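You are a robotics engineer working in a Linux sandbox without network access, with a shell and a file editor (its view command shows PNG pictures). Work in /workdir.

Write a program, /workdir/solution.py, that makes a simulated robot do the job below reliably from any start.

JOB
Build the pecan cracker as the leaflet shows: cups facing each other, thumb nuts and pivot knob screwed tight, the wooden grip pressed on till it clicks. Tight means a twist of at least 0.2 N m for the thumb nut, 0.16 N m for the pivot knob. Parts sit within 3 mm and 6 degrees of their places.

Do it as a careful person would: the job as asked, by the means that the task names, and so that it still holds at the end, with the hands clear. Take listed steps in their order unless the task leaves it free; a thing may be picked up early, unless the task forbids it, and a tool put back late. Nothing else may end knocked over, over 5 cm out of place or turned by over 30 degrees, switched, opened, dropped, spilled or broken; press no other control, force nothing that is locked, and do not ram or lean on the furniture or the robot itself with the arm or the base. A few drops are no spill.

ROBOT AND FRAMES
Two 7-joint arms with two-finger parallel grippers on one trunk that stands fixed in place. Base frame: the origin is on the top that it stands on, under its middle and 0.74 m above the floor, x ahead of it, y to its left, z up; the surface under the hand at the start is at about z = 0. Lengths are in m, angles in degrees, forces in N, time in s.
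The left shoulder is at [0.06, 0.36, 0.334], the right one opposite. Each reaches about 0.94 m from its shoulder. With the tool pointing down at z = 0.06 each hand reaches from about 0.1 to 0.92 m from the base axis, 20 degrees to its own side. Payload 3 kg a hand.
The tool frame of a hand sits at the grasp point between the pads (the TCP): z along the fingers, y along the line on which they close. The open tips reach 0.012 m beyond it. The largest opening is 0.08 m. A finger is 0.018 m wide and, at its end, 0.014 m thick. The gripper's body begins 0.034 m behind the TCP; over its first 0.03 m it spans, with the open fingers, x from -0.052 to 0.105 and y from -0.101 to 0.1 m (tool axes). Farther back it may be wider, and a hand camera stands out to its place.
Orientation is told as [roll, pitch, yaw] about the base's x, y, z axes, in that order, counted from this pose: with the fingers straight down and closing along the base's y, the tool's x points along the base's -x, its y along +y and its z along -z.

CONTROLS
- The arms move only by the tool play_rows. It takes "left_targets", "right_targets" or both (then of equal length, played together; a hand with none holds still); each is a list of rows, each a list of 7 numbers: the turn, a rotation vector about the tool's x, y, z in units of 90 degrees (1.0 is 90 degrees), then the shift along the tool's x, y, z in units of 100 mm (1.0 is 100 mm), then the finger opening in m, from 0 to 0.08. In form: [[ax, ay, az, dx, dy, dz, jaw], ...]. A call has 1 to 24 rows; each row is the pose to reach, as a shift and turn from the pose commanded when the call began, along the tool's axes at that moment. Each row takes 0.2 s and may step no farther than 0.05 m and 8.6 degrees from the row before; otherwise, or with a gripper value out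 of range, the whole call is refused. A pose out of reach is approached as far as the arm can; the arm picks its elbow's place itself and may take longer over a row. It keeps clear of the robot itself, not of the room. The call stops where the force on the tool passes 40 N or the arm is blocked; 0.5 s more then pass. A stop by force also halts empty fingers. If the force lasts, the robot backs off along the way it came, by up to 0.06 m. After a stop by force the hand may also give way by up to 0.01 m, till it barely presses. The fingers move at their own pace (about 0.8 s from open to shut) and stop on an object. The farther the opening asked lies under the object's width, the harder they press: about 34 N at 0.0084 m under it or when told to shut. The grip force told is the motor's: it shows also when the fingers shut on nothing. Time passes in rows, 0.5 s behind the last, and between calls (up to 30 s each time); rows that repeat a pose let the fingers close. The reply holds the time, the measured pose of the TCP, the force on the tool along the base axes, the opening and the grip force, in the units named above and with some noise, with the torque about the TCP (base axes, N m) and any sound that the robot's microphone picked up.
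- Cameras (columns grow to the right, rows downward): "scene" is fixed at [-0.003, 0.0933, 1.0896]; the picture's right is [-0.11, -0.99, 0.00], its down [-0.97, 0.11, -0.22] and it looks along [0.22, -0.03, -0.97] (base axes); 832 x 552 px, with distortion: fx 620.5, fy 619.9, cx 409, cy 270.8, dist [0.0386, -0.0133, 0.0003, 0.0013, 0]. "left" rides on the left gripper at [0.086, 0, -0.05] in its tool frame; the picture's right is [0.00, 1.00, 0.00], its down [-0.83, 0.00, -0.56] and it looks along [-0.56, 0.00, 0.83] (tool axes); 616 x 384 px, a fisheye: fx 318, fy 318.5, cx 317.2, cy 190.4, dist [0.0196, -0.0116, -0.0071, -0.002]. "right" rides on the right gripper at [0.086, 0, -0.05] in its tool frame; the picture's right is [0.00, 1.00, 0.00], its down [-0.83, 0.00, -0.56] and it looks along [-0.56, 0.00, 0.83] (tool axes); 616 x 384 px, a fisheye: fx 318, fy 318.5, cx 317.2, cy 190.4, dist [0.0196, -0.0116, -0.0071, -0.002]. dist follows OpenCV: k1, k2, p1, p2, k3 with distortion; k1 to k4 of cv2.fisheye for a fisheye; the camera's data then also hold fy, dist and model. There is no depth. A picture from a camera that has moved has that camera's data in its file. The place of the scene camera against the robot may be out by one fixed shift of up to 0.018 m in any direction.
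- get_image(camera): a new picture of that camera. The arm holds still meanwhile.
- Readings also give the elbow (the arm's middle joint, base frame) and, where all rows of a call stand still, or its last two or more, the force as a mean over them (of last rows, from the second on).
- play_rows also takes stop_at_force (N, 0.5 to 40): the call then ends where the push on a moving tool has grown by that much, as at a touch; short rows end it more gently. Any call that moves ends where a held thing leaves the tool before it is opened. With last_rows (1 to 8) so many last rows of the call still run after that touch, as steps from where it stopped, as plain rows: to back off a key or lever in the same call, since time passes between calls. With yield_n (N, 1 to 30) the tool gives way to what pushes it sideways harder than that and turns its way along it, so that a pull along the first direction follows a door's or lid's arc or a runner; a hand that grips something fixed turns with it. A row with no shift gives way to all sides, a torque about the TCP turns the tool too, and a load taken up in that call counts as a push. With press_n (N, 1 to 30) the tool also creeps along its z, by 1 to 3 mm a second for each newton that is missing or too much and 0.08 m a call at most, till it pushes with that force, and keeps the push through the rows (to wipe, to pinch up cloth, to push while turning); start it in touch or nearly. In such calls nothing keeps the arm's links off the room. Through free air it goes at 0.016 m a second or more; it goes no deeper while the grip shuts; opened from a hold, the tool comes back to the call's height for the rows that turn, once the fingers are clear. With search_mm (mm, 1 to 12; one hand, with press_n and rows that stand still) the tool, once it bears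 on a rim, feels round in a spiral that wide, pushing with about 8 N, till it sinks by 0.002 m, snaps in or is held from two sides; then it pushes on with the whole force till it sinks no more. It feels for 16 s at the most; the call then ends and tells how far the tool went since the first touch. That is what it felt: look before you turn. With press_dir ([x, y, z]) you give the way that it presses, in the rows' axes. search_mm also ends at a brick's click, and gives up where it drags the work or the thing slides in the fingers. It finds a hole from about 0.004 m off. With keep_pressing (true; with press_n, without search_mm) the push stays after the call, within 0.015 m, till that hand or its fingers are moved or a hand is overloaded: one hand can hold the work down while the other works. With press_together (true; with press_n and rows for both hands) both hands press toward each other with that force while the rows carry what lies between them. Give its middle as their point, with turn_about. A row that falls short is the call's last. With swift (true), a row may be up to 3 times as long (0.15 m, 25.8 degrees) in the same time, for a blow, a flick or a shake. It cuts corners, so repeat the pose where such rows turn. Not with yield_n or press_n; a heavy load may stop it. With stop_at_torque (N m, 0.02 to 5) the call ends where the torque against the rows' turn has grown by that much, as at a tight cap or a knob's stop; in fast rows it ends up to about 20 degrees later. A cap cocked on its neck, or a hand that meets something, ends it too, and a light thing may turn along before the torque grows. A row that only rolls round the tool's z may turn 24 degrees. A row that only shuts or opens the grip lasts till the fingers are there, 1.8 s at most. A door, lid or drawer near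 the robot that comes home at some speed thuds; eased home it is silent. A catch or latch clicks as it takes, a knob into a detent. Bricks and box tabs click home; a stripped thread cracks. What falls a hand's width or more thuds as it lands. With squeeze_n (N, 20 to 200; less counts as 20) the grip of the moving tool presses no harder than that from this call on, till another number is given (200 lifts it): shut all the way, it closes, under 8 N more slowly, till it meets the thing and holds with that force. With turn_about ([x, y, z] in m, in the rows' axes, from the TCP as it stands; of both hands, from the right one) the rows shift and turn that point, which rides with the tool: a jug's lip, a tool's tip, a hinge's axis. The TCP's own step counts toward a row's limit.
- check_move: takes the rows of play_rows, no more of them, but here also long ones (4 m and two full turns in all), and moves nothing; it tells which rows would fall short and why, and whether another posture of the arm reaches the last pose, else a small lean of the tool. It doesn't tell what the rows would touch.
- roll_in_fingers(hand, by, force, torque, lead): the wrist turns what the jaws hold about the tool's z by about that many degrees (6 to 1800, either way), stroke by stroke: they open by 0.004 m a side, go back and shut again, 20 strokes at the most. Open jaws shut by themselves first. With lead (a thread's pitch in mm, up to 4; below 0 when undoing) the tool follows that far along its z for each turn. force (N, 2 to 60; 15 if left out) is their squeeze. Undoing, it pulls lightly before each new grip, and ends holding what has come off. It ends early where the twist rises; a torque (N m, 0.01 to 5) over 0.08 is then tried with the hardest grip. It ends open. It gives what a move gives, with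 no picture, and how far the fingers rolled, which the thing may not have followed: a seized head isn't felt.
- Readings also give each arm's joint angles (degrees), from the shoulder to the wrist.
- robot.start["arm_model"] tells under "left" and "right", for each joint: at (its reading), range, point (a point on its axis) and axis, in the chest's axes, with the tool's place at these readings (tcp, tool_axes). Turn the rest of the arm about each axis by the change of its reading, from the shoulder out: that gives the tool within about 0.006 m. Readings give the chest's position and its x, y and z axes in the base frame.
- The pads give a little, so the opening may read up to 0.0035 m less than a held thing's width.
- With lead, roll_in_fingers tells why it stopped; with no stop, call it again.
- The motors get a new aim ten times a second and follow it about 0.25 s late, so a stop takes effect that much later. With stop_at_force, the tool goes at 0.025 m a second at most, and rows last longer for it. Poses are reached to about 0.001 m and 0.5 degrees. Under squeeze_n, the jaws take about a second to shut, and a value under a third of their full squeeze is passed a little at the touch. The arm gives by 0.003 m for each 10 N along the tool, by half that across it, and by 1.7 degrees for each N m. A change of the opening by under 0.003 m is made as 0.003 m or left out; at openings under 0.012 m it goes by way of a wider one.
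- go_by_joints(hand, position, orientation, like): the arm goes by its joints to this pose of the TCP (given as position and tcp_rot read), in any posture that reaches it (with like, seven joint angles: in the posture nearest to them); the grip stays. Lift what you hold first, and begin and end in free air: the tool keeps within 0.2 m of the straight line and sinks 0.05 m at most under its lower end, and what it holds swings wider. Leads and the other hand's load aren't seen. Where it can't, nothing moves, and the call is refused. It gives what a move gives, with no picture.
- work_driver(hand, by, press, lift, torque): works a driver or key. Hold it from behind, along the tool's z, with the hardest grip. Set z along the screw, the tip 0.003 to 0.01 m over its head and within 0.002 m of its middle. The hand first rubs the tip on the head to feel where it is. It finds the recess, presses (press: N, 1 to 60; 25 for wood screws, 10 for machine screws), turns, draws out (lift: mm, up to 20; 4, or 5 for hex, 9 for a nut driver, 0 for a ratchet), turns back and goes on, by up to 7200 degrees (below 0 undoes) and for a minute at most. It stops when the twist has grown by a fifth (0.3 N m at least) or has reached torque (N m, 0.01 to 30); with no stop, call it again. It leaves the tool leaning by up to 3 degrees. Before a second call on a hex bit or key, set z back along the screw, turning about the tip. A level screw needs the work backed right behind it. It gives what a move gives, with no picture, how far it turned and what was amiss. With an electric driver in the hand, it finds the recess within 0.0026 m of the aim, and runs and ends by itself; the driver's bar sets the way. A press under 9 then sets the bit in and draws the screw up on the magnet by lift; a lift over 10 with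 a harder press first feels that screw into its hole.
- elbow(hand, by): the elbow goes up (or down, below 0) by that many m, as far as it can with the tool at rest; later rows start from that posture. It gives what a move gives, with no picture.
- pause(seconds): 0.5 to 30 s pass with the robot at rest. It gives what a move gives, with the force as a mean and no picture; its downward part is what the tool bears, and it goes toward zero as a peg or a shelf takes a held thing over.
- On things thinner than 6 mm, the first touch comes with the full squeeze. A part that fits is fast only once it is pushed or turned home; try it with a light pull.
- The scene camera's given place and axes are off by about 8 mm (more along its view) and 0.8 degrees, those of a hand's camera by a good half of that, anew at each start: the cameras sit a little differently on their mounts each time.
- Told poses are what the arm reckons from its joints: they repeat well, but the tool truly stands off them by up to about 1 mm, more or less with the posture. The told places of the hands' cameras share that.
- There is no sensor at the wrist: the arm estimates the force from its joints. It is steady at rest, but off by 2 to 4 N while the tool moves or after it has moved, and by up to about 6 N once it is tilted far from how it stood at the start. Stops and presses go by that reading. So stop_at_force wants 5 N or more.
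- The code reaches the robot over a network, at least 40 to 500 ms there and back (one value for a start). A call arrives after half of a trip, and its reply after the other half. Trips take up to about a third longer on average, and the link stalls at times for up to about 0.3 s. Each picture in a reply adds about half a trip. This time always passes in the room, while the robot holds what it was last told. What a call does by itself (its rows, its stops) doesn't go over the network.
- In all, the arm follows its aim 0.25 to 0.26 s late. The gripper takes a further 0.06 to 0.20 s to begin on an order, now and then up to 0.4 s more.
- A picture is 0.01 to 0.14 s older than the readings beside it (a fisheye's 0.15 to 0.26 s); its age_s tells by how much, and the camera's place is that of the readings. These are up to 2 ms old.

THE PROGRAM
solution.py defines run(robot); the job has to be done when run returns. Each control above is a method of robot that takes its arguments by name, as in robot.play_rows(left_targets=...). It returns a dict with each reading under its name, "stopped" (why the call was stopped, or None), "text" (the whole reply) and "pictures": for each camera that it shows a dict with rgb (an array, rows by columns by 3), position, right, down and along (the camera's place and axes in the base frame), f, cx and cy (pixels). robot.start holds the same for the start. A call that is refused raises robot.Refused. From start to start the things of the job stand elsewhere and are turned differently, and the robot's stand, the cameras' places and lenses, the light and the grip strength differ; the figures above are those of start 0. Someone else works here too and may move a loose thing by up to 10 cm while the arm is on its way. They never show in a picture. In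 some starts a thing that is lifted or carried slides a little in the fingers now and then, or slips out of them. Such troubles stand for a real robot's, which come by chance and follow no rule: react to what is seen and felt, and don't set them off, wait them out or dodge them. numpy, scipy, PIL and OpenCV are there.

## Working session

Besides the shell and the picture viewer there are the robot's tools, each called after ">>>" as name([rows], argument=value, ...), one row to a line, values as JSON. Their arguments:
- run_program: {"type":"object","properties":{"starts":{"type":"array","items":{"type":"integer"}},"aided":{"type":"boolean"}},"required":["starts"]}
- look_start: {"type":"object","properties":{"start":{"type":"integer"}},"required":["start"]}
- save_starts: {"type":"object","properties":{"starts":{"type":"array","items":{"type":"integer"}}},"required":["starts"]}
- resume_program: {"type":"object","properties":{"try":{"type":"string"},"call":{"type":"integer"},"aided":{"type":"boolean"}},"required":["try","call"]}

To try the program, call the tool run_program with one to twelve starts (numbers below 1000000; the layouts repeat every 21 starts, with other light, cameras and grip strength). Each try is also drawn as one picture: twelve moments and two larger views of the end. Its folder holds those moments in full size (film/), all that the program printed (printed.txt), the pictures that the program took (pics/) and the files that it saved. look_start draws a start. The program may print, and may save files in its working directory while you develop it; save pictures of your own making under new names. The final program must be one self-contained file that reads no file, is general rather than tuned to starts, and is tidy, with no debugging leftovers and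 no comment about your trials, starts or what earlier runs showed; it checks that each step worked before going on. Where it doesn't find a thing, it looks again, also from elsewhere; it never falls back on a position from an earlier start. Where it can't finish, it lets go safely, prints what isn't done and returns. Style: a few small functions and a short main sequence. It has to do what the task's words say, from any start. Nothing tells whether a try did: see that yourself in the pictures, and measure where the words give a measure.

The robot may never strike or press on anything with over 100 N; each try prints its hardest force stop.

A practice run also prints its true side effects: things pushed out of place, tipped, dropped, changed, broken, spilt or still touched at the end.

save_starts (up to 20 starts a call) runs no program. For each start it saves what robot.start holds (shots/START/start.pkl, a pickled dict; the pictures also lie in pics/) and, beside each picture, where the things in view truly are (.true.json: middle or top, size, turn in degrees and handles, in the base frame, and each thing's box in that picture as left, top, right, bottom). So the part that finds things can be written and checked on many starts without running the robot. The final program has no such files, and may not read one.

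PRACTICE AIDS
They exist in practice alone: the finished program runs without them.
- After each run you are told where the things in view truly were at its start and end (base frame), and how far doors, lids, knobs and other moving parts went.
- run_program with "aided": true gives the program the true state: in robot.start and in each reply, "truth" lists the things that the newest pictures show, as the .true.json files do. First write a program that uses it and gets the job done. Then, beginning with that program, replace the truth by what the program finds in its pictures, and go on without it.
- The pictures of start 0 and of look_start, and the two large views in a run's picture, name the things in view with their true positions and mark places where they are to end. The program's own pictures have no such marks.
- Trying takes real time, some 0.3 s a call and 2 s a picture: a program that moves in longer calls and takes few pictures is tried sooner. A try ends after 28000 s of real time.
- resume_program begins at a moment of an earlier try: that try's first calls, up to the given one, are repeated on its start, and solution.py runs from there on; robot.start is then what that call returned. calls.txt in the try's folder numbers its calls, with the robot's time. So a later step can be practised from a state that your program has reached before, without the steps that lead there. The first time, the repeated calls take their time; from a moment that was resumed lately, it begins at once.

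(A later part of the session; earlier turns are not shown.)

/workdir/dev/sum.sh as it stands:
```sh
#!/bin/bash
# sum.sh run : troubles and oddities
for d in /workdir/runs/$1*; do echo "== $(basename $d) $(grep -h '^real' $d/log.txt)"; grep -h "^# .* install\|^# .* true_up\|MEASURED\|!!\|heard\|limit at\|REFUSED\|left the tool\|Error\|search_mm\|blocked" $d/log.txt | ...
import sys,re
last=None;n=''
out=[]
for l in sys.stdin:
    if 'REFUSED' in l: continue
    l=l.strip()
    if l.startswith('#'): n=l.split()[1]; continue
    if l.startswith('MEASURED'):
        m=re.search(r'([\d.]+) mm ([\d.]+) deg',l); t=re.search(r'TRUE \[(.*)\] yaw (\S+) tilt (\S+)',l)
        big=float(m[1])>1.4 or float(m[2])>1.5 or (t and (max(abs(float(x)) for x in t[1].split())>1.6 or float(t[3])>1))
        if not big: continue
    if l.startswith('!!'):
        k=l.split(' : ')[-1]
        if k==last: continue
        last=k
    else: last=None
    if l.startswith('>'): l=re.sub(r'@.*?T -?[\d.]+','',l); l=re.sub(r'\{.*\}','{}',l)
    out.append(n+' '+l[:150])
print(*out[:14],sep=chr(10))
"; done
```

```bash
cd /workdir && cat src/h_pick.py src/i_fit.py src/j_main.py
```

```text
# ---------------------------------------------------------------- handling parts

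TOUCH = 8       # N
EASY = 3.5      # the cost of a way that needs no better one


def refind(room, part, views, mm, degrees, merit):
    """Fits a part that stands where it was last seen, or nearly."""
    others = [room.base] + room.fitted()
    T, _ = fit(part, part.pose, views, (mm, mm, 0.5), (0, 0, degrees), others)
    if merit_of(part, T, views[-1:], others) < merit:
        raise Trouble('it is not where it was')
    part.pose = T


def approach(room, part, ways):
    """Brings a hand to the part by the first way that is open; returns that way and a view from over the part."""
    way = room.go(ways)
    way.arm.jaws(way.opening)
    view = way.arm.look()
    refind(room, part, [view], 4, 5, 0.4)
    for height in (HOVER - 8, 0):
        way.arm.move(shift(z=height) @ part.pose @ way.hold.tool, step=4, stop_at_force=TOUCH)
    return way, view


def pick(room, part, ways):
    """Takes the part, and returns the arm that has it."""
    way, view = approach(room, part, ways)
    arm, hold = way.arm, way.hold
    refind(room, part, [view, arm.look()], 1.5, 1.5, 0.3)
    arm.move(part.pose @ hold.tool, 0.7, stop_at_force=TOUCH)
    arm.jaws(0)
    if not -4.5 < arm.width - hold.width < 3:
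        raise Trouble('the fingers did not close on it')
    held = inv(arm.tool) @ part.pose
    arm.load, arm.held = part, shift(y=-apply(held, hold.tool[:3, 3])[1] / MM) @ held
    arm.held = inv(arm.tool) @ fit(part, arm.tool @ arm.held, [arm.look()], (0.3, 0.5, 0.2), (0.2, 0.2, 1),
                                   frame=arm.tool)[0]
    return arm


def lift(arm, mm):
    if not arm.slide(shift(z=mm) @ arm.tool):
        raise Trouble('it slipped out of the fingers' if arm.width < 3 else 'it is stuck')


def check_hold(arm, view):
    """Finds how the load sits in the fingers, in which it may have slid or turned; returns the support."""
    if arm.width < 3:
        raise Trouble('it slipped out of the fingers')
    expected, best = arm.tool @ arm.held, -1
    for mm, degrees, gain in ((0.2, 0.2, 0), (3, 0.3, 0.08), (3, 5, 0.07), (6, 15, 0.1)):
        T, support = fit(arm.load, expected, [view], (mm, min(mm, 0.4), mm), (0.3, degrees, min(degrees, 0.7)),
                         frame=arm.tool @ shift(z=5))
        if support > best + gain:
            arm.held, best = inv(arm.tool) @ T if support > 0.35 else arm.held, support
    return best


def let_go(arm, rise, slack=7):
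    part, arm.load = arm.load, None
    if part:
        part.pose = arm.tool @ arm.held
    if arm.opening == 0:
        arm.jaws(arm.width + slack + 1)
    arm.move(shift(z=rise) @ arm.tool, step=8)


def spare_places(room, part):
    """Points of the table, well apart, that are free, easy to reach and not far from the part; the best first."""
    points = np.array([(x, y, 0) for x in np.arange(0.16, 0.6, 0.02) for y in np.arange(-0.48, 0.49, 0.02)])
    taken = np.vstack([room.stand[room.stand[:, 2] < 0.15, :3]]
                      + [apply(thing.pose, skin) for thing, skin in room.skins.items()
                         if thing is not part and thing.pose is not None])
    gaps = cdist(points[:, :2], taken[:, :2]).min(1) - norm(part.model.points - part.model.middle, axis=1).max()
    shoulders = cdist(points[:, :2], [arm.pivots[0, :2] for arm in room.arms]).min(1)
    cost = 0.5 * norm(points - part.middle(), axis=1) + 6 * np.maximum(0.06 - gaps, 0) + 3 * np.maximum(0.34 - shoulders, 0)
    due = next(other for other in room.parts if other is part or not other.fitted)
    if due is not part and due.pose is not None:
        cost += 5 * np.maximum(0.25 - norm(points - due.middle(), axis=1), 0)
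    for _ in range(16):
        point = points[cost.argmin()]
        cost[norm(points - point, axis=1) < 0.07] = np.inf
        yield point


def spare_ways(room, arm):
    """Ways to put the load down where it can be taken better."""
    part, was, found = arm.load, arm.load.pose, []
    holds, lying = seating_holds(room, part), turn('z', heading(part.pose @ inv(part.lying))) @ part.lying
    for rank, point in enumerate(list(spare_places(room, part))):
        spots = []
        for yaw in range(0, 360, 30):
            T = turn('z', yaw) @ lying
            T = pose(point - apply(T, part.model.middle) * (1, 1, 0)) @ T
            spots.append(Way(arm, T @ inv(arm.held), arm.width + 10, rank / 8 + min(yaw, 360 - yaw) / 360, T))
        for way in room.feasible(spots, HOVER, 8)[:2 if part.turns is ANY_WAY and not part.lies_on_side() else 8]:
            part.pose = way.hold
            if room.gap_round(part) > 8:
                found.append(replace(way, cost=way.cost + price(direct_ways(room, part, holds))))
        if sum(way.cost < EASY + rank / 2 for way in found) > 2:
            break
    part.pose = was
    return cheapest(found)


def set_aside(room, arm):
    """Puts the load down on a free place."""
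    part, way = arm.load, room.go(spare_ways(room, arm))
    check_hold(arm, arm.look())
    goal = way.hold @ inv(arm.held)
    if lowest(goal[None], hand_boxes(arm.width + 10)) < 0.5 * MM or angle(inv(goal) @ way.goal) > 8:
        goal = way.goal
    if arm.slide(shift(z=30) @ goal, 4, stop_at_force=TOUCH):
        arm.slide(shift(z=-2) @ goal, 2, stop_at_force=TOUCH)
    let_go(arm, HOVER, 10)
    part.pose = way.hold


def drag(room, part, ways):
    """Draws a part that cannot be gripped into the open, under the tips of the shut fingers."""
    way = approach(room, part, ways)[0]
    arm, ends = way.arm, []
    obstacles, points = room.obstacles(arm, part), apply(part.pose, room.skins[part])
    for step in (turn('z', a)[:3, 0] * 0.08 for a in range(0, 360, 15)):
        gaps = [(cdist(points + share * step, obstacles[:, :3]) - obstacles[:, 3]).min() for share in (0.25, 0.5, 1)]
        cost = 40 * norm(part.middle() + step - room.base.middle()) - 100 * np.minimum(gaps, 0.03).sum()
        ends.append(Way(arm, pose(step) @ arm.tool, 0, cost, pose(step)))
    for end in room.feasible(ends, 30, 1.5, part)[:1]:
        down = dict(press_n=4, press_dir=(-arm.tool[2, :3]).tolist())
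        arm.play(arm.rows(arm.tool, 1) * 8, **down)
        arm.slide(end.hold @ arm.tool, 5, **down)
        part.pose = end.hold @ part.pose
    let_go(arm, 30)
    seek(room, part, part.middle())


def relocate(room, part, ways):
    arm = pick(room, part, ways)
    lift(arm, HOVER)
    set_aside(room, arm)


def blocker(room, part):
    """A loose part that lies in the way of taking this one."""
    loose = {other: other.pose for other in room.parts if other is not part and other.pose is not None and not other.fitted}
    found = None
    for other in sorted(loose, key=lambda other: norm(other.middle() - part.middle()))[:5]:
        other.pose = None
        if rough_ways(room, part):
            found = other
            break
    for other, T in loose.items():
        other.pose = T
    return found


def fetch(room, part):
    """Takes the part so that it can be fitted; if need be, it is first brought to a better place."""
    holds = seating_holds(room, part)
    for hop in range(4):
        direct = direct_ways(room, part, holds)
        if price(direct) < EASY + 1 + 3 * hop:
            break
        rough = rough_ways(room, part)
        drags = direct_ways(room, part, dict.fromkeys(room.arms, dragging_holds(part))) if price(rough) > 7 else []
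        if price(drags) + 2 * EASY < min(price(direct), price(rough) + EASY - 1):
            drag(room, part, drags)
        elif price(rough) + EASY - 1 < price(direct):
            relocate(room, part, rough)
        elif not direct and (other := blocker(room, part)):
            relocate(room, other, rough_ways(room, other))
        else:
            break
    arm = pick(room, part, direct_ways(room, part, holds))
    lift(arm, HOVER)
    return arm
# ---------------------------------------------------------------- fitting parts

def aim(room, arm):
    """Brings the load just over its guide, and returns the tool's pose for the seat."""
    part = arm.load
    way = room.go(seat_ways(room, arm, part, Hold(inv(arm.held), arm.width), -1))
    views = []
    for height in (4, 2):
        views.append(arm.look())
        if check_hold(arm, views[-1]) < 0.35 or angle(inv(way.goal) @ room.seat(part) @ way.hold @ inv(arm.held)) > 12:
            raise Trouble('it sits askew in the fingers')
        check_base(room, views)
        goal = room.target(part) @ way.hold @ inv(arm.held)
        arm.move(shift(z=part.entry + height) @ goal, 0.5, step=3, stop_at_force=TOUCH)
    return goal


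def height_over(arm, goal):
    return (arm.tool[2, 3] - goal[2, 3]) / MM


def lower(arm, goal, below, step, force):
    """Goes down to so many mm below the goal, or until the push has grown by the force."""
    return arm.play(arm.rows(shift(z=-height_over(arm, goal) - below) @ arm.tool, step), stop_at_force=force)


def insert(arm, goal, short):
    """Lowers the load until it stands less than so many mm short; feels for the way in where it is stopped."""
    for _ in range(3):
        lower(arm, goal, 2, 1 if arm.load.pitch else 2, TOUCH)
        if arm.width < 3:
            raise Trouble('it slipped out of the fingers')
        if height_over(arm, goal) < short:
            return
        arm.play(arm.rows(arm.tool, 1), press_n=8, search_mm=3, press_dir=(-arm.tool[2, :3]).tolist())
    raise Trouble('it does not go in')


def settle(arm, mm):
    """Rubs the load to and fro under a light push, so that it drops in all round."""
    arm.play([[0, 0, 0, x * mm / 100, y * mm / 100, 0, 0] for x, y in ((1, 0), (-1, 0), (0, 1), (0, -1), (0, 0))
              for _ in range(4)], press_n=6)


def press_on(arm, goal):
    """Pushes the load home, harder each time, until it clicks; returns whether it did."""
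    return any('heard' in lower(arm, goal, force / 3, 1, force)['text'] for force in (10, 16, 24, 34))


def centre(room, arm):
    """Shifts the seated load along the base to its very place."""
    part = arm.load
    goal = min((room.seat(part) @ other @ inv(arm.held) for other in part.turns), key=lambda T: angle(inv(T) @ arm.tool))
    goal = goal if part.turns is not ANY_WAY else pose((room.seat(part) - arm.tool @ arm.held)[:3, 3]) @ arm.tool
    arm.slide(shift(z=height_over(arm, goal)) @ goal, 1, stop_at_force=TOUCH)
    return goal


def screw(room, arm, goal):
    """Turns the load down its thread, stroke by stroke, until the fingers slip on it and it proves tight."""
    part, needed = arm.load, 360 * height_over(arm, goal) / arm.load.pitch
    yaws = open_yaws(room, arm, part)

    def rewind(spare=0):
        arm.jaws(part.width + 6)
        arm.roll(spare - free_turn(arm, yaws, arm.tool, arm.q, -1))
        arm.move(screwing_pose(room, part, heading(arm.tool @ DOWN)), 1.2, stop_at_force=15)

    def stroke(most):
        rewind()
        degrees = min(most, free_turn(arm, yaws, arm.tool, arm.q))
        if degrees < 40:
            raise Trouble('there is no room to turn it')
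        arm.jaws(0)
        if abs(arm.width - part.width) > 4.5:
            raise Trouble('it is not on its thread')
        arm.roll(degrees)
        return degrees

    turned = free_turn(arm, yaws, arm.tool, arm.q)
    arm.roll(turned, press_n=4)
    arm.load, part.pose = None, room.seat(part)
    while turned < needed + 1500:
        turned += stroke(360)
        if turned > needed + (-600 if arm.twist > 0.2 else 300):
            stroke(40)
            rewind(15)
            reply = arm.call('roll_in_fingers', hand=arm.side, by=45, force=60, torque=0.25, lead=part.pitch)
            if 'torque asked for' in reply['text']:
                return
    raise Trouble('it does not get tight')


def close_views(room, part):
    """Two pictures of a part on the base, from different sides."""
    point, views = apply(room.seat(part), part.model.middle) * (1, 1, 0) + 0.135 * UP, []
    arm = min(room.arms, key=lambda arm: norm(arm.tool[:3, 3] - point))
    yaw = heading(arm.tool @ DOWN)
    for turns in ((0, 20, -20, 40, -40), (80, -80, 110, -110, 150, -150)):
        views += room.look_from(arm, [hand_pose(point, yaw + a) @ shift(x=-25) for a in turns])
    return views


def measure(room, part):
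    """Finds how a part sits at its seat."""
    views, others = close_views(room, part), [room.base] + room.fitted()
    check_base(room, views)
    found = [fit(part, T, views, mm, degrees, others) for T, mm, degrees in
             ((part.pose, (1, 1, 0.5), (0.3, 0.3, 1)), (part.pose, 3, 4))]
    T, support = max(found[0], (found[1][0], found[1][1] - 0.04), key=lambda item: item[1])
    if support < 0.35:
        raise Trouble('it is not at its seat')
    part.pose = T


def is_caught(room, part):
    """Whether a part is down in its guide, on its thread or on its pin."""
    if part.pose is None:
        return False
    off = inv(room.seat(part)) @ part.pose
    x, y, z = (apply(off, part.model.middle) - part.model.middle) / MM
    return np.hypot(x, y) < 16 and off[2, 2] > 0.998 and -3 < z < (part.entry if part.pitch or part.clicks else 2)


def install(room, part):
    """Takes a part from wherever it is to its seat, makes it fast, and checks that it is there."""
    if part.pose is None:
        seek(room, part, room.base.middle())
    again = is_caught(room, part)
    if again:
        arm = pick(room, part, regrip_ways(room, part))
        goal = centre(room, arm)
    else:
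        arm = fetch(room, part)
        goal = aim(room, arm)
        insert(arm, goal, part.entry - 0.7 if part.pitch else 10 if part.clicks else 1.5)
    if part.pitch:
        screw(room, arm, goal)
    elif part.clicks:
        if not press_on(arm, goal) and not again:
            raise Trouble('it does not click')
        centre(room, arm)
    elif part.name == 'shell pan':
        settle(arm, 2)
        centre(room, arm)
    let_go(arm, part.entry + 30)
    measure(room, part)
    if not is_caught(room, part) or part.pose[2, 3] > room.seat(part)[2, 3] + 2.5 * MM:
        raise Trouble('it is not down in its seat')
    part.fitted = True
    true_up(room, part, False)


def true_up(room, part, look=True):
    """Sets a fitted part right if it stands off its place."""
    if look:
        measure(room, part)
    for _ in range(2):
        if part.is_near(part.pose, room.seat(part), 1.7, 3) or part.pitch or not (ways := regrip_ways(room, part)):
            return
        arm = pick(room, part, ways)
        centre(room, arm)
        let_go(arm, part.entry + 30)
        measure(room, part)
# ---------------------------------------------------------------- the job

def back_off(arm):
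    """Raises a low hand; it keeps its load unless that is lost or stuck."""
    def rise():
        goal = shift(z=110 - arm.tool[2, 3] / MM) @ arm.tool
        return arm.tool[2, 3] > 0.1 or not arm.play(arm.rows(goal, 4), stop_at_force=12)['stopped']

    if arm.opening == 0 and (not arm.load or arm.load.fitted or arm.width < 3 or not rise()):
        let_go(arm, 0)
    rise()


def recover(room, part, thorough):
    """Gets the hands free after a trouble, and finds out anew where things are."""
    for arm in room.arms:
        back_off(arm)
    for arm in room.arms:
        if arm.load:
            set_aside(room, arm)
    if room.base_lost:
        find_base(room)
        check_base(room, base_views(room, room.arms[0]))
    if part.pose is not None and part.error(part.pose, room.seat(part))[0] < part.entry + 15:
        try:
            return measure(room, part)
        except Trouble:
            part.fitted = False
    if thorough:
        spot_all(room, [view for arm in room.arms for view in table_views(room, arm)])
    else:
        seek(room, part, room.base.middle() if part.pose is None else part.middle())


def make_sure(room, part):
    """Fits a part, or sets it right if it is fitted; after a trouble it tries again."""
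    for attempt in range(9):
        try:
            if attempt:
                recover(room, part, attempt % 3 == 0)
            (true_up if part.fitted else install)(room, part)
            room.tried = []
            return
        except Trouble as error:
            trouble = Trouble(f'{part.name}: {error}')
            print(trouble)
    raise trouble


def leave(room):
    """Puts down what the hands still hold, and takes them clear of the work."""
    for arm in room.arms:
        try:
            back_off(arm)
            if arm.load:
                set_aside(room, arm)
            room.park(arm)
        except Trouble as trouble:
            print(f'The {arm.side} hand stays where it is: {trouble}.')


def run(robot):
    room = Room(robot)
    try:
        survey(room)
        for part in room.parts:
            for name in part.needs:
                make_sure(room, room.part(name))
            make_sure(room, part)
    except Trouble as trouble:
        print(f'Stopped at {trouble}. Not fitted:', ', '.join(part.name for part in room.parts if not part.fitted))
    leave(room)
```

```bash
cd /workdir && cat src/c_vision.py; cat dev/spy.py
```

```text
# ---------------------------------------------------------------- seeing

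COLOURS = {'steel': ((-0.17, 0.27, 0.1), (0.08, 0.11, 0.45)), 'white': ((-0.13, 0.2, 0.3), (0.08, 0.1, 0.4)),
           'black': ((-0.17, 0.3, -0.9), (0.1, 0.14, 0.4)), 'brown': ((0.19, 0.14, -0.75), (0.14, 0.13, 0.45)),
           'red': ((0.8, 0.21, -0.7), (0.3, 0.2, 0.5)), 'orange': ((0.37, -0.35, -0.1), (0.16, 0.22, 0.5)),
           'brass': ((0.06, -0.7, -0.15), (0.14, 0.28, 0.6)), 'green': ((-0.55, 0.13, -0.4), (0.2, 0.2, 0.7))}
CORNERS = np.array(list(itertools.product((-1, 1), repeat=3)))
CELL = 2 * MM
TABLE = CELL * np.stack(np.meshgrid(np.arange(-60, 392), np.arange(-344, 344)), -1)


def edge_field(image):
    """Per pixel the gradient's doubled angle as a vector, of length near 1 on a clear edge."""
    gx, gy = (cv2.Sobel(image, -1, *order, scale=1 / 8) for order in ((1, 0), (0, 1)))
    xx, yy, xy = (cv2.transform(g, np.ones((1, 3))) for g in (gx * gx, gy * gy, gx * gy))
    return np.dstack([xx - yy, 2 * xy]) / (xx + yy + 30)[..., None]


def doubled(normals):
    return np.c_[normals[:, 0] ** 2 - normals[:, 1] ** 2, 2 * normals[:, 0] * normals[:, 1]]


def sample(image, at):
    if not at.size:
        return np.zeros((*at.shape[:-1], 1))
    flat = at.reshape(len(at), -1, 2).astype(np.float32)
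    values = cv2.remap(image, flat, None, cv2.INTER_LINEAR, borderMode=cv2.BORDER_REPLICATE)
    return values.reshape(*at.shape[:-1], -1)


def tones(image):
    """Per pixel how much redder, bluer and brighter it is than the wooden table, on a log scale."""
    r, g, b = np.log(image + 4).transpose(2, 0, 1)
    tone = np.dstack([r - g, b - g, g])
    wood = (abs(r - g - 0.18) < 0.11) & (abs(b - g + 0.25) < 0.17) & (g > 4)
    return tone - np.median(tone[wood if wood.any() else ~wood], 0)


def likeness(tone, colour):
    middle, spread = np.float32(COLOURS[colour])
    return np.exp(-0.5 * (((tone - middle) / spread) ** 2).sum(-1) ** 2 / 4)


class View:
    """A picture from a hand camera."""

    def __init__(self, picture, arm):
        self.lens, self.arm, self.tool = picture, arm, arm.tool
        axes = np.c_[picture['right'], picture['down'], picture['along']]
        self.told = pose(picture['position'], Rotation.from_matrix(axes).as_matrix())
        self.image = cv2.GaussianBlur(picture['rgb'].astype(np.float32), (0, 0), 0.6)
        self.edges, self.tones = edge_field(self.image), tones(self.image)
        self.load = [(arm.load, arm.tool @ arm.held)] if arm.load else []
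        lens = cv2.circle(np.zeros(self.image.shape[:2], np.float32), (int(picture['cx']), int(picture['cy'])),
                          int(picture['f']), 1, -1)
        self.clear = np.pad(lens[4:-4, 4:-4], 4)
        for middle, half in zip(*np.array(hand_boxes(arm.width))[:, -6:]):
            corners = self.pixels(apply(self.tool, middle + (half + MM) * CORNERS))
            cv2.fillConvexPoly(self.clear, cv2.convexHull(corners.astype(np.int32)), 0)

    @property
    def camera(self):
        return self.told @ self.arm.mount

    def project(self, local):
        """The pixels of points that are given in the camera's frame."""
        lens, r = self.lens, np.hypot(local[..., 0], local[..., 1]) + 1e-9
        t = np.minimum(np.arctan2(r, local[..., 2]), 1.3)
        scale = t * np.polyval([*lens['dist'][::-1], 1], t * t) / r
        return local[..., :2] * scale[..., None] * (lens['f'], lens['fy']) + (lens['cx'], lens['cy'])

    def pixels(self, points):
        return self.project(apply(inv(self.camera), points))

    def shows(self, points, thing=None, others=()):
        """Which of the thing's points are in the picture, with no finger and no other thing before them."""
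        free = sample(self.clear, self.pixels(points))[:, 0] > 0.5
        for other, T in self.load + [(other, other.pose) for other in others]:
            if other is not thing and free.any():
                free[free] = ~other.model.hides(apply(inv(T), points[free]), apply(inv(T), self.camera[:3, 3]))
        return free

    def stencil(self, colour):
        """The same view with nothing but the patches of one colour in it."""
        view = copy.copy(self)
        patches = likeness(cv2.GaussianBlur(self.tones, (0, 0), 1), colour) > 0.2
        view.image = cv2.GaussianBlur(np.dstack([patches] * 3) * np.float32(100), (0, 0), 1)
        view.edges = edge_field(view.image)
        return view


class Outline:
    """The edges of a thing as they should appear in a view; place(x) is its pose in the camera's frame."""

    def __init__(self, view, thing, place, x, others):
        model, C = thing.model, place(x)
        i = model.visible(inv(C)[:3, 3])
        i = i[view.shows(apply(view.camera @ C, model.probes[i]), thing, others)]
        self.view, self.at = view, view.project(apply(C, model.points[i]))
        along = view.project(apply(C, model.points[i] + model.tangents[i] * model.length[i, None])) - self.at
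        self.normals = unit(along)[:, ::-1] * (1, -1)
        self.weights = np.minimum(norm(along, axis=1), 6) * model.trust[i]
        self.slopes = np.stack([view.project(apply(place(x + step), model.points[i])) - self.at
                                for step in 1e-6 * np.eye(len(x))], -1) / 1e-6

    def scores(self, changes, blur=0):
        """How many pixels of edge would be borne out after each of the changes to x."""
        edges = cv2.GaussianBlur(self.view.edges, (0, 0), blur) if blur > 0.5 else self.view.edges
        at = self.at + (changes @ self.slopes.reshape(-1, changes.shape[1]).T).reshape(len(changes), -1, 2)
        return sample(edges, at).reshape(len(changes), -1) @ (doubled(self.normals) * self.weights[:, None]).ravel()

    def offsets(self, reach):
        """How far along their normals the nearest edges in the picture lie, and how clear these are."""
        steps, tangents = np.arange(-reach - 1, reach + 1.1, 0.5), self.normals[:, ::-1] * (1, -1)
        across = self.at[:, None] + self.normals[:, None] * steps[:, None]
        profile = sum(sample(self.view.image, across + k * tangents[:, None]) for k in (-1, 0, 1)) / 3
        rise = norm(profile[:, 2:] - profile[:, :-2], axis=-1)
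        before, here, after, steps = rise[:, :-2], rise[:, 1:-1], rise[:, 2:], steps[2:-2]
        merit = ((here >= before) & (here > after)) * np.minimum(here, 25) * np.exp(-(steps / reach) ** 2)
        best = np.arange(len(merit)), merit.argmax(1)
        a, b, c = before[best], here[best], after[best]
        return (steps[best[1]] + 0.25 * np.clip((a - c) / (a - 2 * b + c - 1e-9), -1, 1),
                np.clip((b - 2.5) / 8, 0, 1) * (merit[best] > 0))


def scatter_search(outlines, spread):
    """The change that fits best among random ones of this spread, narrowed down in rounds."""
    random, best = np.random.default_rng(0), np.zeros((1, len(spread)))
    pixels = np.median(np.concatenate([norm(o.slopes * spread, axis=(1, 2)) for o in outlines]))
    for scale, count in ((1, 2000), (0.3, 40), (0.1, 30)):
        changes = (best[:, None] + scale * spread * random.normal(size=(len(best), count, len(spread))))
        changes = np.vstack([best, *changes])
        scores = sum(o.scores(changes, 0.12 * scale * pixels) for o in outlines)
        best = changes[np.argsort(-scores * (1 - 0.01 * ((changes / spread) ** 2).sum(1)))[:20]]
    return best[0]


def align(thing, views, place, spread, others=(), reaches=(3, 3, 2, 2), search=True):
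    """Fits x so that place(view, x) puts the thing's edges on those of the views.

    Returns x, which is taken to be within about the spread, and the share of the edges that are borne out.
    """
    def outlines():
        found = [Outline(view, thing, lambda y: place(view, y), x, others) for view in views]
        return [o for o in found if len(o.at)]

    x = np.zeros(len(spread))
    seen = outlines()
    if search and seen:
        x = scatter_search(seen, spread)
    for reach in reaches:
        seen = outlines()
        if not seen:
            return x, 0
        J = np.vstack([(o.slopes * o.normals[..., None]).sum(1) for o in seen])
        offsets, clear = np.hstack([o.offsets(reach) for o in seen])
        weights, change = 0.15 * clear * np.concatenate([o.weights for o in seen]), 0 * x
        for softness in (0.6, 0.4, 0.3, 0.25, 0.25):
            w = weights / (1 + ((J @ change - offsets) / (softness * reach)) ** 2) ** 2
            change = np.linalg.solve(J.T @ (J * w[:, None]) + np.diag(spread ** -2), J.T @ (w * offsets) - x / spread ** 2)
        x = x + change
    return x, sum(o.scores(change[None])[0] for o in seen) / (sum(o.weights.sum() for o in seen) + 20)


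def spread_of(mm, degrees):
    return np.r_[np.ones(3) * mm * MM, np.radians(np.ones(3) * degrees)] + 1e-7


def fit(thing, T, views, mm, degrees, others=(), frame=None):
    """The thing's pose near T and its support; it may be off by mm along and degrees about the frame's axes."""
    frame = pose(apply(T, thing.model.middle)) if frame is None else frame
    rest = inv(frame) @ T
    if thing.turns is ANY_WAY:
        degrees = np.multiply(degrees, abs(rest[:3, 2]) < 0.9)
    x, support = align(thing, views, lambda view, x: inv(view.camera) @ frame @ nudge(x) @ rest,
                       spread_of(mm, degrees), others)
    return frame @ nudge(x) @ rest, support


def mosaic(views, z):
    """The edge field and the tones over the table at height z, as a blend of the views."""
    coarse = cv2.resize(TABLE, None, fx=0.25, fy=0.25)
    points, total, weights = np.dstack([coarse, np.full(coarse.shape[:2], z)]), 0, 1e-3
    for view in views:
        at = cv2.resize(np.float32(view.pixels(points)), None, fx=4, fy=4)
        weight = cv2.resize(np.float32(unit(points - view.camera[:3, 3])[..., 2] ** 6), None, fx=4, fy=4)
        weight = sample(view.clear, at) * weight[..., None]
        total = total + weight * np.dstack([edge_field(sample(view.image, at)), sample(view.tones, at)])
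        weights = weights + weight
    return total / weights


def top_outline(thing, lying):
    """The height of the thing's main outline from above, with its points, directions and outward normals."""
    model = thing.model
    i = model.visible(apply(inv(lying), 10 * UP))
    z = apply(lying, model.points[i])[:, 2]
    height = max(z[z < 0.06], key=lambda h: model.length[i][abs(z - h) < 2 * MM].sum())
    i = i[abs(z - height) < 8 * MM]
    flat = [v @ lying[:2, :3].T for v in (model.tangents[i], model.n1[i] + model.n2[i])]
    return height, apply(lying, model.points[i])[:, :2], unit(flat[0]), unit(flat[1])


def proposals(thing, lying, views, count):
    """The likeliest poses of a thing that lies so on the table, by its outline and its colour."""
    height, points, tangents, outward = top_outline(thing, lying)
    layers = mosaic(views, height)
    layers = np.dstack([layers[..., :2], likeness(layers[..., 2:], thing.colour.split()[0])])
    middle = (points.min(0) + points.max(0)) / 2
    reach = int(norm(points - middle, axis=1).max() / CELL) + 4
    layers = cv2.GaussianBlur(np.pad(layers, ((reach, reach), (reach, reach), (0, 0))), (0, 0), 0.3 + reach / 60)
    period = 360 / len(thing.turns) if lying[2, 2] > 0.9 else 360
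    found = []
    for yaw in np.arange(0, period, max(140 / reach, 3)):
        R, template = turn('z', yaw)[:2, :2], np.zeros((2 * reach + 1, 2 * reach + 1, 3), np.float32)
        for offset, values in ((0, np.c_[-doubled(tangents @ R.T), 0 * points[:, 0]]), (-3, UP / 2), (4, -UP / 2)):
            x, y = np.rint((points - middle + offset * MM * outward) @ R.T / CELL).astype(int).T + reach
            np.add.at(template, (y, x), values)
        scores = cv2.matchTemplate(layers, template, cv2.TM_CCORR)
        for _ in range(count):
            _, score, _, (x, y) = cv2.minMaxLoc(scores)
            cv2.circle(scores, (x, y), 8, 0, -1)
            found.append((score, pose((*TABLE[y, x] - R @ middle, 0)) @ turn('z', yaw) @ lying))
    best = []
    for _, T in sorted(found, key=lambda item: -item[0]):
        if len(best) < count and not any(thing.is_near(T, other, 20, 25) for other in best):
            best.append(T)
    return best


def nearest(views, thing, T, count=3):
    """The views that show the most of a thing at this pose."""
    points = apply(T, thing.model.points[::5])
    merit = [view.shows(points, thing).mean() ** 2 / norm(view.camera[:3, 3] - points.mean(0)) for view in views]
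    return [views[i] for i in np.argsort(merit)[::-1][:count] if merit[i] > 0]


def hue_match(thing, T, views, others=()):
    """How well the colours just inside the thing's edges are its own, from 0 to 1."""
    model, colours = thing.model, thing.colour.split()
    shares = {}
    for view in views:
        i = model.visible(apply(inv(T), view.camera[:3, 3]))
        i = i[view.shows(apply(T, model.probes[i]), thing, others)]
        for solid, colour in enumerate(colours):
            k = i[model.owner[i] == solid]
            if len(k) > 5:
                inside = apply(T, model.points[k] - 2.5 * MM * unit(model.n1[k] + model.n2[k]))
                share = likeness(sample(view.tones, view.pixels(inside)), colour).mean()
                shares[solid] = max(shares.get(solid, 0), min(1, 2.5 * share))
    return np.mean(list(shares.values()) or 0)


def support_of(thing, T, views, others=()):
    """The share of the thing's edges that the views bear out."""
    return align(thing, views, lambda view, x: inv(view.camera) @ nudge(x) @ T, spread_of(0.1, 0), others, (2,), False)[1]


def merit_of(thing, T, views, others=()):
    return support_of(thing, T, views, others) * (0.4 + 0.6 * hue_match(thing, T, views, others))


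def sightings(thing, views, others=(), count=6):
    """Where a thing may lie on the table: a list of (merit, pose), the best first."""
    found = []
    for guess in proposals(thing, thing.lying, views, count):
        close = nearest(views, thing, guess)
        T, _ = fit(thing, guess, close, (2, 2, 0.3), (0, 0, 4), others)
        found.append((merit_of(thing, T, close, others), T))
    return sorted(found, key=lambda item: -item[0])
import pickle,time,sys,traceback,os
np.set_printoptions(suppress=True,linewidth=200,precision=2)
LOG=open('log.txt','w',buffering=1)
def log(*a): print(*a,file=LOG)
NAMES={'cracker base':'base','shell pan':'shell pan','anvil block':'anvil','ram bar':'ram','keeper plate':'keeper plate','pivot spacer':'spacer','cracker lever':'lever','toggle link':'toggle link','shell guard':'shell guard','thumb nut':'thumb nut','pivot knob':'pivot knob','lever grip':'grip','leaflet':'leaflet'}
G=type('G',(),{})(); G.room=None; G.spy=None; G.pic=0; G.depth=0
def fmt(T): return '%s %s'%((T[:3,3]*1e3).round(1),Rotation.from_matrix(T[:3,:3]).as_euler('xyz',degrees=True).round(1))
class Spy:
    def __init__(s,r,start=None,n=0): s.r=r; s.start=start or r.start; s.Refused=r.Refused; s.last=r.start; s.n=n; s.side='left'; G.spy=s
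    def __getattr__(s,n):
        def f(**k):
            s.n+=1
            try: r=getattr(s.r,n)(**k)
            except s.Refused as e: s.n-=1; log('  REFUSED',s.n,n,str(e)[:300]); raise
            s.last=r
            if n not in('get_image','pause') or k.get('seconds',0)>.5:
                side=s.side=k.get('hand') or ('left' if 'left_targets' in k else 'right' if 'right_targets' in k else s.side)
                L=[l for l in r['text'].splitlines() if not l.startswith(('left_','right_','chest','left joints','right joints','time_s','truth','every row','stops so far'))]
                o={a:b for a,b in k.items() if a not in('left_targets','right_targets','hand','position','orientation','like')}
                rows=k.get(side+'_targets')
                log('    >',s.n,'%.0fs'%r['time_s'],side[0],n,('%dx%s'%(len(rows),(np.array(rows[-1][3:6])*100).round(1)) if rows else ''),o or '','@',(np.array(r[side+'_position'])*1e3).round(1),r[side+'_tcp_rot'],'w%.1f'%(r[side+'_width']*1e3),'F',r[side+'_contact_force'],'T',r[side+'_wrist_torque'][2],(np.array(r[side+'_joint angles']).round().astype(int).tolist() if L or n=='go_by_joints' else ''),' | '.join(L)[:600])
            return r
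        return f
def pack(v,**k):
    L=dict(v.lens); L['png']=cv2.imencode('.jpg',L.pop('rgb'),[cv2.IMWRITE_JPEG_QUALITY,97,cv2.IMWRITE_JPEG_SAMPLING_FACTOR,cv2.IMWRITE_JPEG_SAMPLING_FACTOR_444])[1]
    return dict(lens=L,side=v.arm.side,tool=v.tool,q=v.arm.q,width=v.arm.width,**k)
def things(room): return [room.base,room.leaflet,*room.parts]
def state(room):
    return dict(n=G.spy.n,things=[{k:v for k,v in vars(t).items() if k in('pose','fitted','lying')} for t in things(room)],
        arms=[{**{k:getattr(a,k) for k in('mount','opening','held','tool','q','width')},'load':room.parts.index(a.load) if a.load else None} for a in room.arms])
def restore(room,st):
    for t,d in zip(things(room),st['things']): vars(t).update(d)
    for a,d in zip(room.arms,st['arms']): vars(a).update(d); a.load=None if d['load'] is None else room.parts[d['load']]
os.makedirs('v',exist_ok=True)
_look=Arm.look
def look(self):
    v=_look(self); G.truth=G.spy.last.get('truth') or []; v.n=G.spy.n; log('    look',v.n,self.side)
    pickle.dump(pack(v,state=state(G.room),truth=G.spy.last.get('truth')),open('v/%d.pkl'%v.n,'wb')); return v
Arm.look=look
_init=Room.__init__
def init(self,robot): _init(self,robot); G.room=self
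Room.__init__=init
_fit=fit
def fit(thing,T,views,mm,degrees,others=(),frame=None):
    R,s=_fit(thing,T,views,mm,degrees,others,frame)
    if not G.depth:
        F=pose(apply(T,thing.model.middle)) if frame is None else frame
        log('   fit',thing.name,[v.n for v in views],mm,'-> %.2f'%s,'moved',fmt(inv(F)@R@inv(T)@F))
    return R,s
_merit=merit_of
def merit_of(thing,T,views,others=()):
    m=_merit(thing,T,views,others)
    if not G.depth: log('   merit',thing.name,'%.2f'%m)
    return m
def trace(name,quiet=False,snap=False):
    if name not in globals(): return
    f=globals()[name]
    def g(*a,**k):
        t=time.process_time(); label=name+' '+' '.join(x.name if isinstance(x,Thing) else x.side if isinstance(x,Arm) else '' for x in a).strip()
        if snap: pickle.dump(dict(state(G.room),start={k:v for k,v in G.spy.start.items() if k not in('pictures','truth')}),open('v/state%d.pkl'%G.spy.n,'wb'))
        if not G.depth and not quiet: log('#',G.spy.n,label)
        G.depth+=quiet
        try: r=f(*a,**k)
        except Trouble as e: log('!! TROUBLE in',label,':',e); raise
        finally: G.depth-=quiet
        if quiet and not G.depth:
            if name=='sightings': log('  ',label,[('%.2f'%m,(apply(T,a[0].model.middle)*1e3).round().tolist()) for m,T in r[:4]],'%.1fs'%(time.process_time()-t))
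            elif name=='blocker': log('  ',label,r and r.name)
            else: log('  ',label,len(r),[(w.arm.side[0],round(float(w.cost),1),round(w.opening)) for w in r[:3]],'%.1fs'%(time.process_time()-t))
        if name=='measure':
            part=a[1]; est=apply(part.pose,part.model.middle); ts=[t for t in G.truth if NAMES[t['name']]==part.name]
            log('   MEASURED',part.name,'%.1f mm %.1f deg'%part.error(part.pose,a[0].seat(part)),fmt(inv(a[0].seat(part))@part.pose),'|',truth_rel(part))
        if name=='calibrate': log('   support %.2f'%r,'mount',fmt(a[1].mount),'base',fmt(a[0].base.pose))
        return r
    globals()[name]=g
for n in 'sightings direct_ways rough_ways spare_ways blocker'.split(): trace(n,quiet=True)
for n in 'install true_up'.split(): trace(n,snap=True)
for n in 'survey find_base calibrate seek pick set_aside aim insert let_go recover check_hold press_on screw measure centre leave drag spot_all'.split(): trace(n)
def truth_rel(part):
    est=part.middle(); ts=[t for t in G.truth if NAMES[t['name']]==part.name]; b=[t for t in G.truth if t['name']=='cracker base']
    if not ts or not b: return ''
    t=min(ts,key=lambda t:norm(t['centre']-est)); B=pose((*b[0]['centre'][:2],0))@turn('z',b[0]['yaw'])
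    return 'TRUE %s yaw %.0f tilt %s'%(((apply(inv(B),t['centre'])-apply(part.seat,part.model.middle))*1e3).round(1),(t['yaw']-b[0]['yaw']+180)%360-180,t['tilt'])
G.truth=[]
_run=run
RESUME=None; MAIN=None
def run(robot):
    t=time.time()
    try:
        if RESUME:
            st=pickle.loads(RESUME); room=Room(Spy(robot,st['start'],st['n'])); restore(room,st); MAIN(room)
        elif MAIN: MAIN(Room(Spy(robot)))
        else: _run(Spy(robot))
    except Exception as e:
        log(traceback.format_exc()); print('EXC',repr(e))
    log('real %.0f s cpu %.0f s'%(time.time()-t,time.process_time()))
    if G.room and G.room.base.pose is not None:
        log('base',fmt(G.room.base.pose))
        for p in G.room.parts:
            if p.fitted: log(p.name,fmt(inv(G.room.seat(p))@p.pose))
```

```bash
cd /workdir && bash dev/sum.sh 026
```

```text
== 026_start15 real 4571 s cpu 371 s
134 !! TROUBLE in pick anvil : it is not where it was
150 > 176 342s r play_rows 1x[0. 0. 0.] {}  [60, 31, 1, 122, -1, 28, -28] the right tool went since the first touch: [-0.0012, -0.0004, -0.0049] | stopped
277 > 351 654s r play_rows 12x[0 0 0] {}  [105, 38, -44, 120, 44, 40, 120] right hand out of reach, approached as far as the arm can: row 4 (row 4: the ar
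277 !! TROUBLE in screw right : the hand cannot turn
277 MEASURED thumb nut 6.4 mm 1.4 deg [-0.2 -0.5  6.4] [   1.2   -0.6 -148.6] | TRUE [ 0.1 -0.8  6. ] yaw -145 tilt 0
362 !! TROUBLE in screw right : the hand cannot turn
362 MEASURED thumb nut 5.6 mm 1.0 deg [-0.2 -0.3  5.6] [-0.7  0.7 -0.1] | TRUE [ 0.1 -0.8  5. ] yaw 83 tilt 0
473 > 503 947s r play_rows 12x[0 0 0] {}  [79, 19, -26, 139, 22, 26, 120] stopped in row 4 (right hand): the force on the tool passed its limit at 40 N (t
473 !! TROUBLE in screw right : the hand cannot turn
473 MEASURED thumb nut 5.4 mm 1.2 deg [-0.1 -0.1  5.4] [  1.    0.7 139.9] | TRUE [ 0.6 -0.8  5.3] yaw -99 tilt 0
921 > 975 1776s r play_rows 12x[19.   0.2 11.2] {}  [59, 28, 10, 128, -20, 84, -185] heard: snap | stopped in row 12 (right hand): the force on the tool c
921 !! TROUBLE in install grip : it does not click
921 MEASURED grip 2.1 mm 2.8 deg [-0.1  0.6  2.1] [ 2.8  0.4 -0. ] | TRUE [1.9 0.9 0.5] yaw 170 tilt 0
990 > 1008 1838s l play_rows 10x[-0.1 -0.4  9.7] {}  [66, 15, 2, 143, -7, 21, -16] stopped in row 5 (left hand): the force on the tool passed its limit at
== 026_start16 real 1746 s cpu 288 s
131 MEASURED anvil 0.8 mm 0.4 deg [0.5 0.4 0.3] [-0.4 -0.2  0.1] | TRUE [0.6 1.9 0. ] yaw 0 tilt 0
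312 !! TROUBLE in screw right : the hand cannot turn
357 > 382 644s r play_rows 1x[0. 0. 0.] {}  [48, 39, 22, 105, -23, 40, -17] the right tool went since the first touch: [-0.004, 0.0004, -0.0043] | stopped
357 !! TROUBLE in screw right : the hand cannot turn
357 MEASURED thumb nut 11.5 mm 3.7 deg [-9.5 -5.8 -0.2] [ 2.1 -3.   0.1] | TRUE [-8.7 -6.5  2. ] yaw -68 tilt 26
400 !! TROUBLE in pick thumb nut : it is not where it was
400 MEASURED thumb nut 13.9 mm 3.7 deg [-11.4  -7.3  -0.1] [ 2.1 -3.  -0. ] | TRUE [-8.7 -6.5  2. ] yaw -68 tilt 26
415 !! TROUBLE in pick thumb nut : it is not where it was
415 !! TROUBLE in measure thumb nut : it is not at its seat
415 !! TROUBLE in seek thumb nut : it is nowhere to be seen
664 !! TROUBLE in aim right : the hand met something
== 026_start19 real 3485 s cpu 295 s
70 !! TROUBLE in pick shell pan : it is not where it was
90 MEASURED shell pan 3.4 mm 0.8 deg [ 0.1  3.1 -1.3] [   0.1   -0.  -179.3] | TRUE [0.2 3.7 2.2] yaw 0 tilt 3
131 MEASURED anvil 1.2 mm 0.4 deg [-0.3 -0.4  0.9] [ 0.1 -0.4  0. ] | TRUE [ 0.5 -0.7  1. ] yaw 0 tilt 2
171 > 201 395s l play_rows 1x[ 0. -0.  0.] {}  [50, 31, 2, 122, -2, 27, -30] the left tool went since the first touch: [-0.0012, 0.0078, -0.0002]
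171 MEASURED ram 6.4 mm 0.6 deg [6.3 0.4 0.2] [-0.2  0.3 -0.5] | TRUE [6.1 0.8 0.3] yaw -1 tilt 0
210 MEASURED ram 4.3 mm 0.1 deg [4.3 0.6 0.1] [-0.1  0.   0. ] | TRUE [4.1 1.  0.3] yaw 0 tilt 0
210 MEASURED ram 4.4 mm 0.2 deg [ 4.4  0.4 -0.1] [-0.2 -0.   0.1] | TRUE [4.  0.  0.3] yaw 0 tilt 0
254 !! TROUBLE in pick keeper plate : it is not where it was
359 > 382 735s r play_rows 12x[0 0 0] {}  [43, 7, -23, 160, 13, 15, 120] stopped in row 3 (right hand): the force on the tool passed its limit at 60 N (th
359 !! TROUBLE in screw right : the hand cannot turn
359 MEASURED thumb nut 5.5 mm 1.0 deg [-0.3  0.   5.5] [-0.7 -0.7 91.5] | TRUE [-0.4  0.9  6. ] yaw -14 tilt 0
769 !! TROUBLE in screw right : there is no room to turn it
769 MEASURED pivot knob 7.6 mm 0.4 deg [0.  0.1 7.6] [ 0.3 -0.2  0.1] | TRUE [-0.  -0.3  7.5] yaw -112 tilt 0
949 MEASURED ram 4.3 mm 0.3 deg [4.3 0.2 0. ] [-0.2 -0.1  0.1] | TRUE [4.  0.  0.3] yaw 0 tilt 0
== 026_start6 real 2351 s cpu 386 s
175 !! TROUBLE in pick anvil : it is not where it was
187 > 206 423s r play_rows 4x[  0.3   0.1 -65. ]   [44, 39, 26, 105, -25, 42, -78] stopped in row 4 (right hand): the held thing left the tool; the comman
187 !! TROUBLE in install anvil : it is stuck
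187 !! TROUBLE in check_hold right : it slipped out of the fingers
251 > 279 562s r play_rows 1x[ 0. -0.  0.] {}  [17, 34, 35, 127, -39, 30, -184] the right tool went since the first touch: [-0.0007, -0.0008, -0.03] | sto
288 > 324 639s l play_rows 4x[ -0.5   0.1 -65. ]   [67, 4, 5, 164, -1, 12, -52] stopped in row 4 (left hand): the held thing left the tool; the commanded 
288 !! TROUBLE in install ram : it slipped out of the fingers
405 > 430 814s r play_rows 12x[0 0 0] {}  [97, 30, -39, 129, 37, 33, 120] right hand out of reach, approached as far as the arm can: row 5 (row 5: the arm
405 !! TROUBLE in screw right : the hand cannot turn
405 MEASURED thumb nut 6.6 mm 1.2 deg [ 0.1 -0.6  6.6] [   1.2   -0.2 -147.1] | TRUE [-0.  -0.4  6. ] yaw -43 tilt 0
444 !! TROUBLE in screw right : there is no room to turn it
444 MEASURED thumb nut 5.3 mm 0.9 deg [-0.2 -0.2  5.3] [ 0.7  0.6 -0. ] | TRUE [-0.  -0.4  6. ] yaw -123 tilt 0
546 > 575 1097s r play_rows 12x[0 0 0] {}  [88, 19, -40, 145, 33, 26, 120] stopped in row 4 (right hand): the force on the tool passed its limit at 62 N (
546 !! TROUBLE in screw right : the hand cannot turn
== 026_start7 real 1640 s cpu 376 s
245 !! TROUBLE in pick keeper plate : the fingers did not close on it
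337 > 391 677s r play_rows 12x[0 0 0] {}  [99, 39, -40, 115, 39, 40, 120] right hand out of reach, approached as far as the arm can: row 4 (row 4: the arm
337 !! TROUBLE in screw right : the hand cannot turn
337 MEASURED thumb nut 6.3 mm 1.1 deg [-0.1 -0.3  6.3] [-0.3  1.  94.3] | TRUE [0.1 0.  6. ] yaw 50 tilt 0
403 !! TROUBLE in screw right : there is no room to turn it
403 MEASURED thumb nut 5.4 mm 0.8 deg [-0.3 -0.   5.4] [0.5 0.7 0. ] | TRUE [0.1 0.  6. ] yaw -31 tilt 0
498 !! TROUBLE in pick thumb nut : the fingers did not close on it
601 !! TROUBLE in pick thumb nut : the place is out of reach
== 026_start8 real 3312 s cpu 251 s
70 MEASURED shell pan 4.4 mm 5.5 deg [-0.3 -4.5  0.6] [-2.4 -4.9 -0.1] | TRUE [ 0.2 -3.9  2.2] yaw 0 tilt 3
70 !! TROUBLE in install shell pan : it is not down in its seat
70 MEASURED shell pan 5.6 mm 4.0 deg [-0.8 -5.2  2.8] [-3.7 -1.5  0.4] | TRUE [ 0.2 -3.9  2.2] yaw 0 tilt 3
116 MEASURED shell pan 3.2 mm 3.4 deg [-0.7 -3.1  0.9] [   1.6    3.  -179.8] | TRUE [ 0.1 -2.9  2.2] yaw -180 tilt 3
151 MEASURED anvil 1.3 mm 0.6 deg [-0.7  0.2  1.1] [-0.1 -0.1  0.6] | TRUE [0.1 1.3 1. ] yaw 0 tilt 2
303 !! TROUBLE in pick thumb nut : it is not where it was
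320 > 350 657s r play_rows 12x[0 0 0] {}  [71, 11, -22, 153, 17, 17, 120] stopped in row 4 (right hand): the force on the tool passed its limit at 58 N (t
320 !! TROUBLE in screw right : the hand cannot turn
320 MEASURED thumb nut 5.7 mm 0.7 deg [ 0.2 -0.   5.7] [  0.7  -0.1 155.5] | TRUE [0.  0.4 6. ] yaw 170 tilt 0
868 MEASURED ram 4.3 mm 0.8 deg [ 4.  -0.2  0.8] [-0.   0.6 -0.5] | TRUE [4.9 0.  0.3] yaw 0 tilt 0
868 MEASURED ram 1.6 mm 0.2 deg [1.4 0.5 0.4] [-0.2 -0.1 -0.1] | TRUE [0.9 0.8 0.3] yaw 0 tilt 0
895 MEASURED lever 0.5 mm 0.4 deg [-0.1  0.6  0.3] [ 0.3 -0.   0.2] | TRUE [0.6 1.8 0. ] yaw 1 tilt 0
963 MEASURED lever 0.6 mm 0.3 deg [-0.1  0.5 -0. ] [ 0.2 -0.   0.2] | TRUE [0.6 1.8 0. ] yaw 1 tilt 0
969 > 1017 1963s r play_rows 11x[18.9  0.  10.9] {}  [49, 11, 4, 160, -32, 68, -185] heard: snap | stopped in row 11 (right hand): the force on the tool c
```

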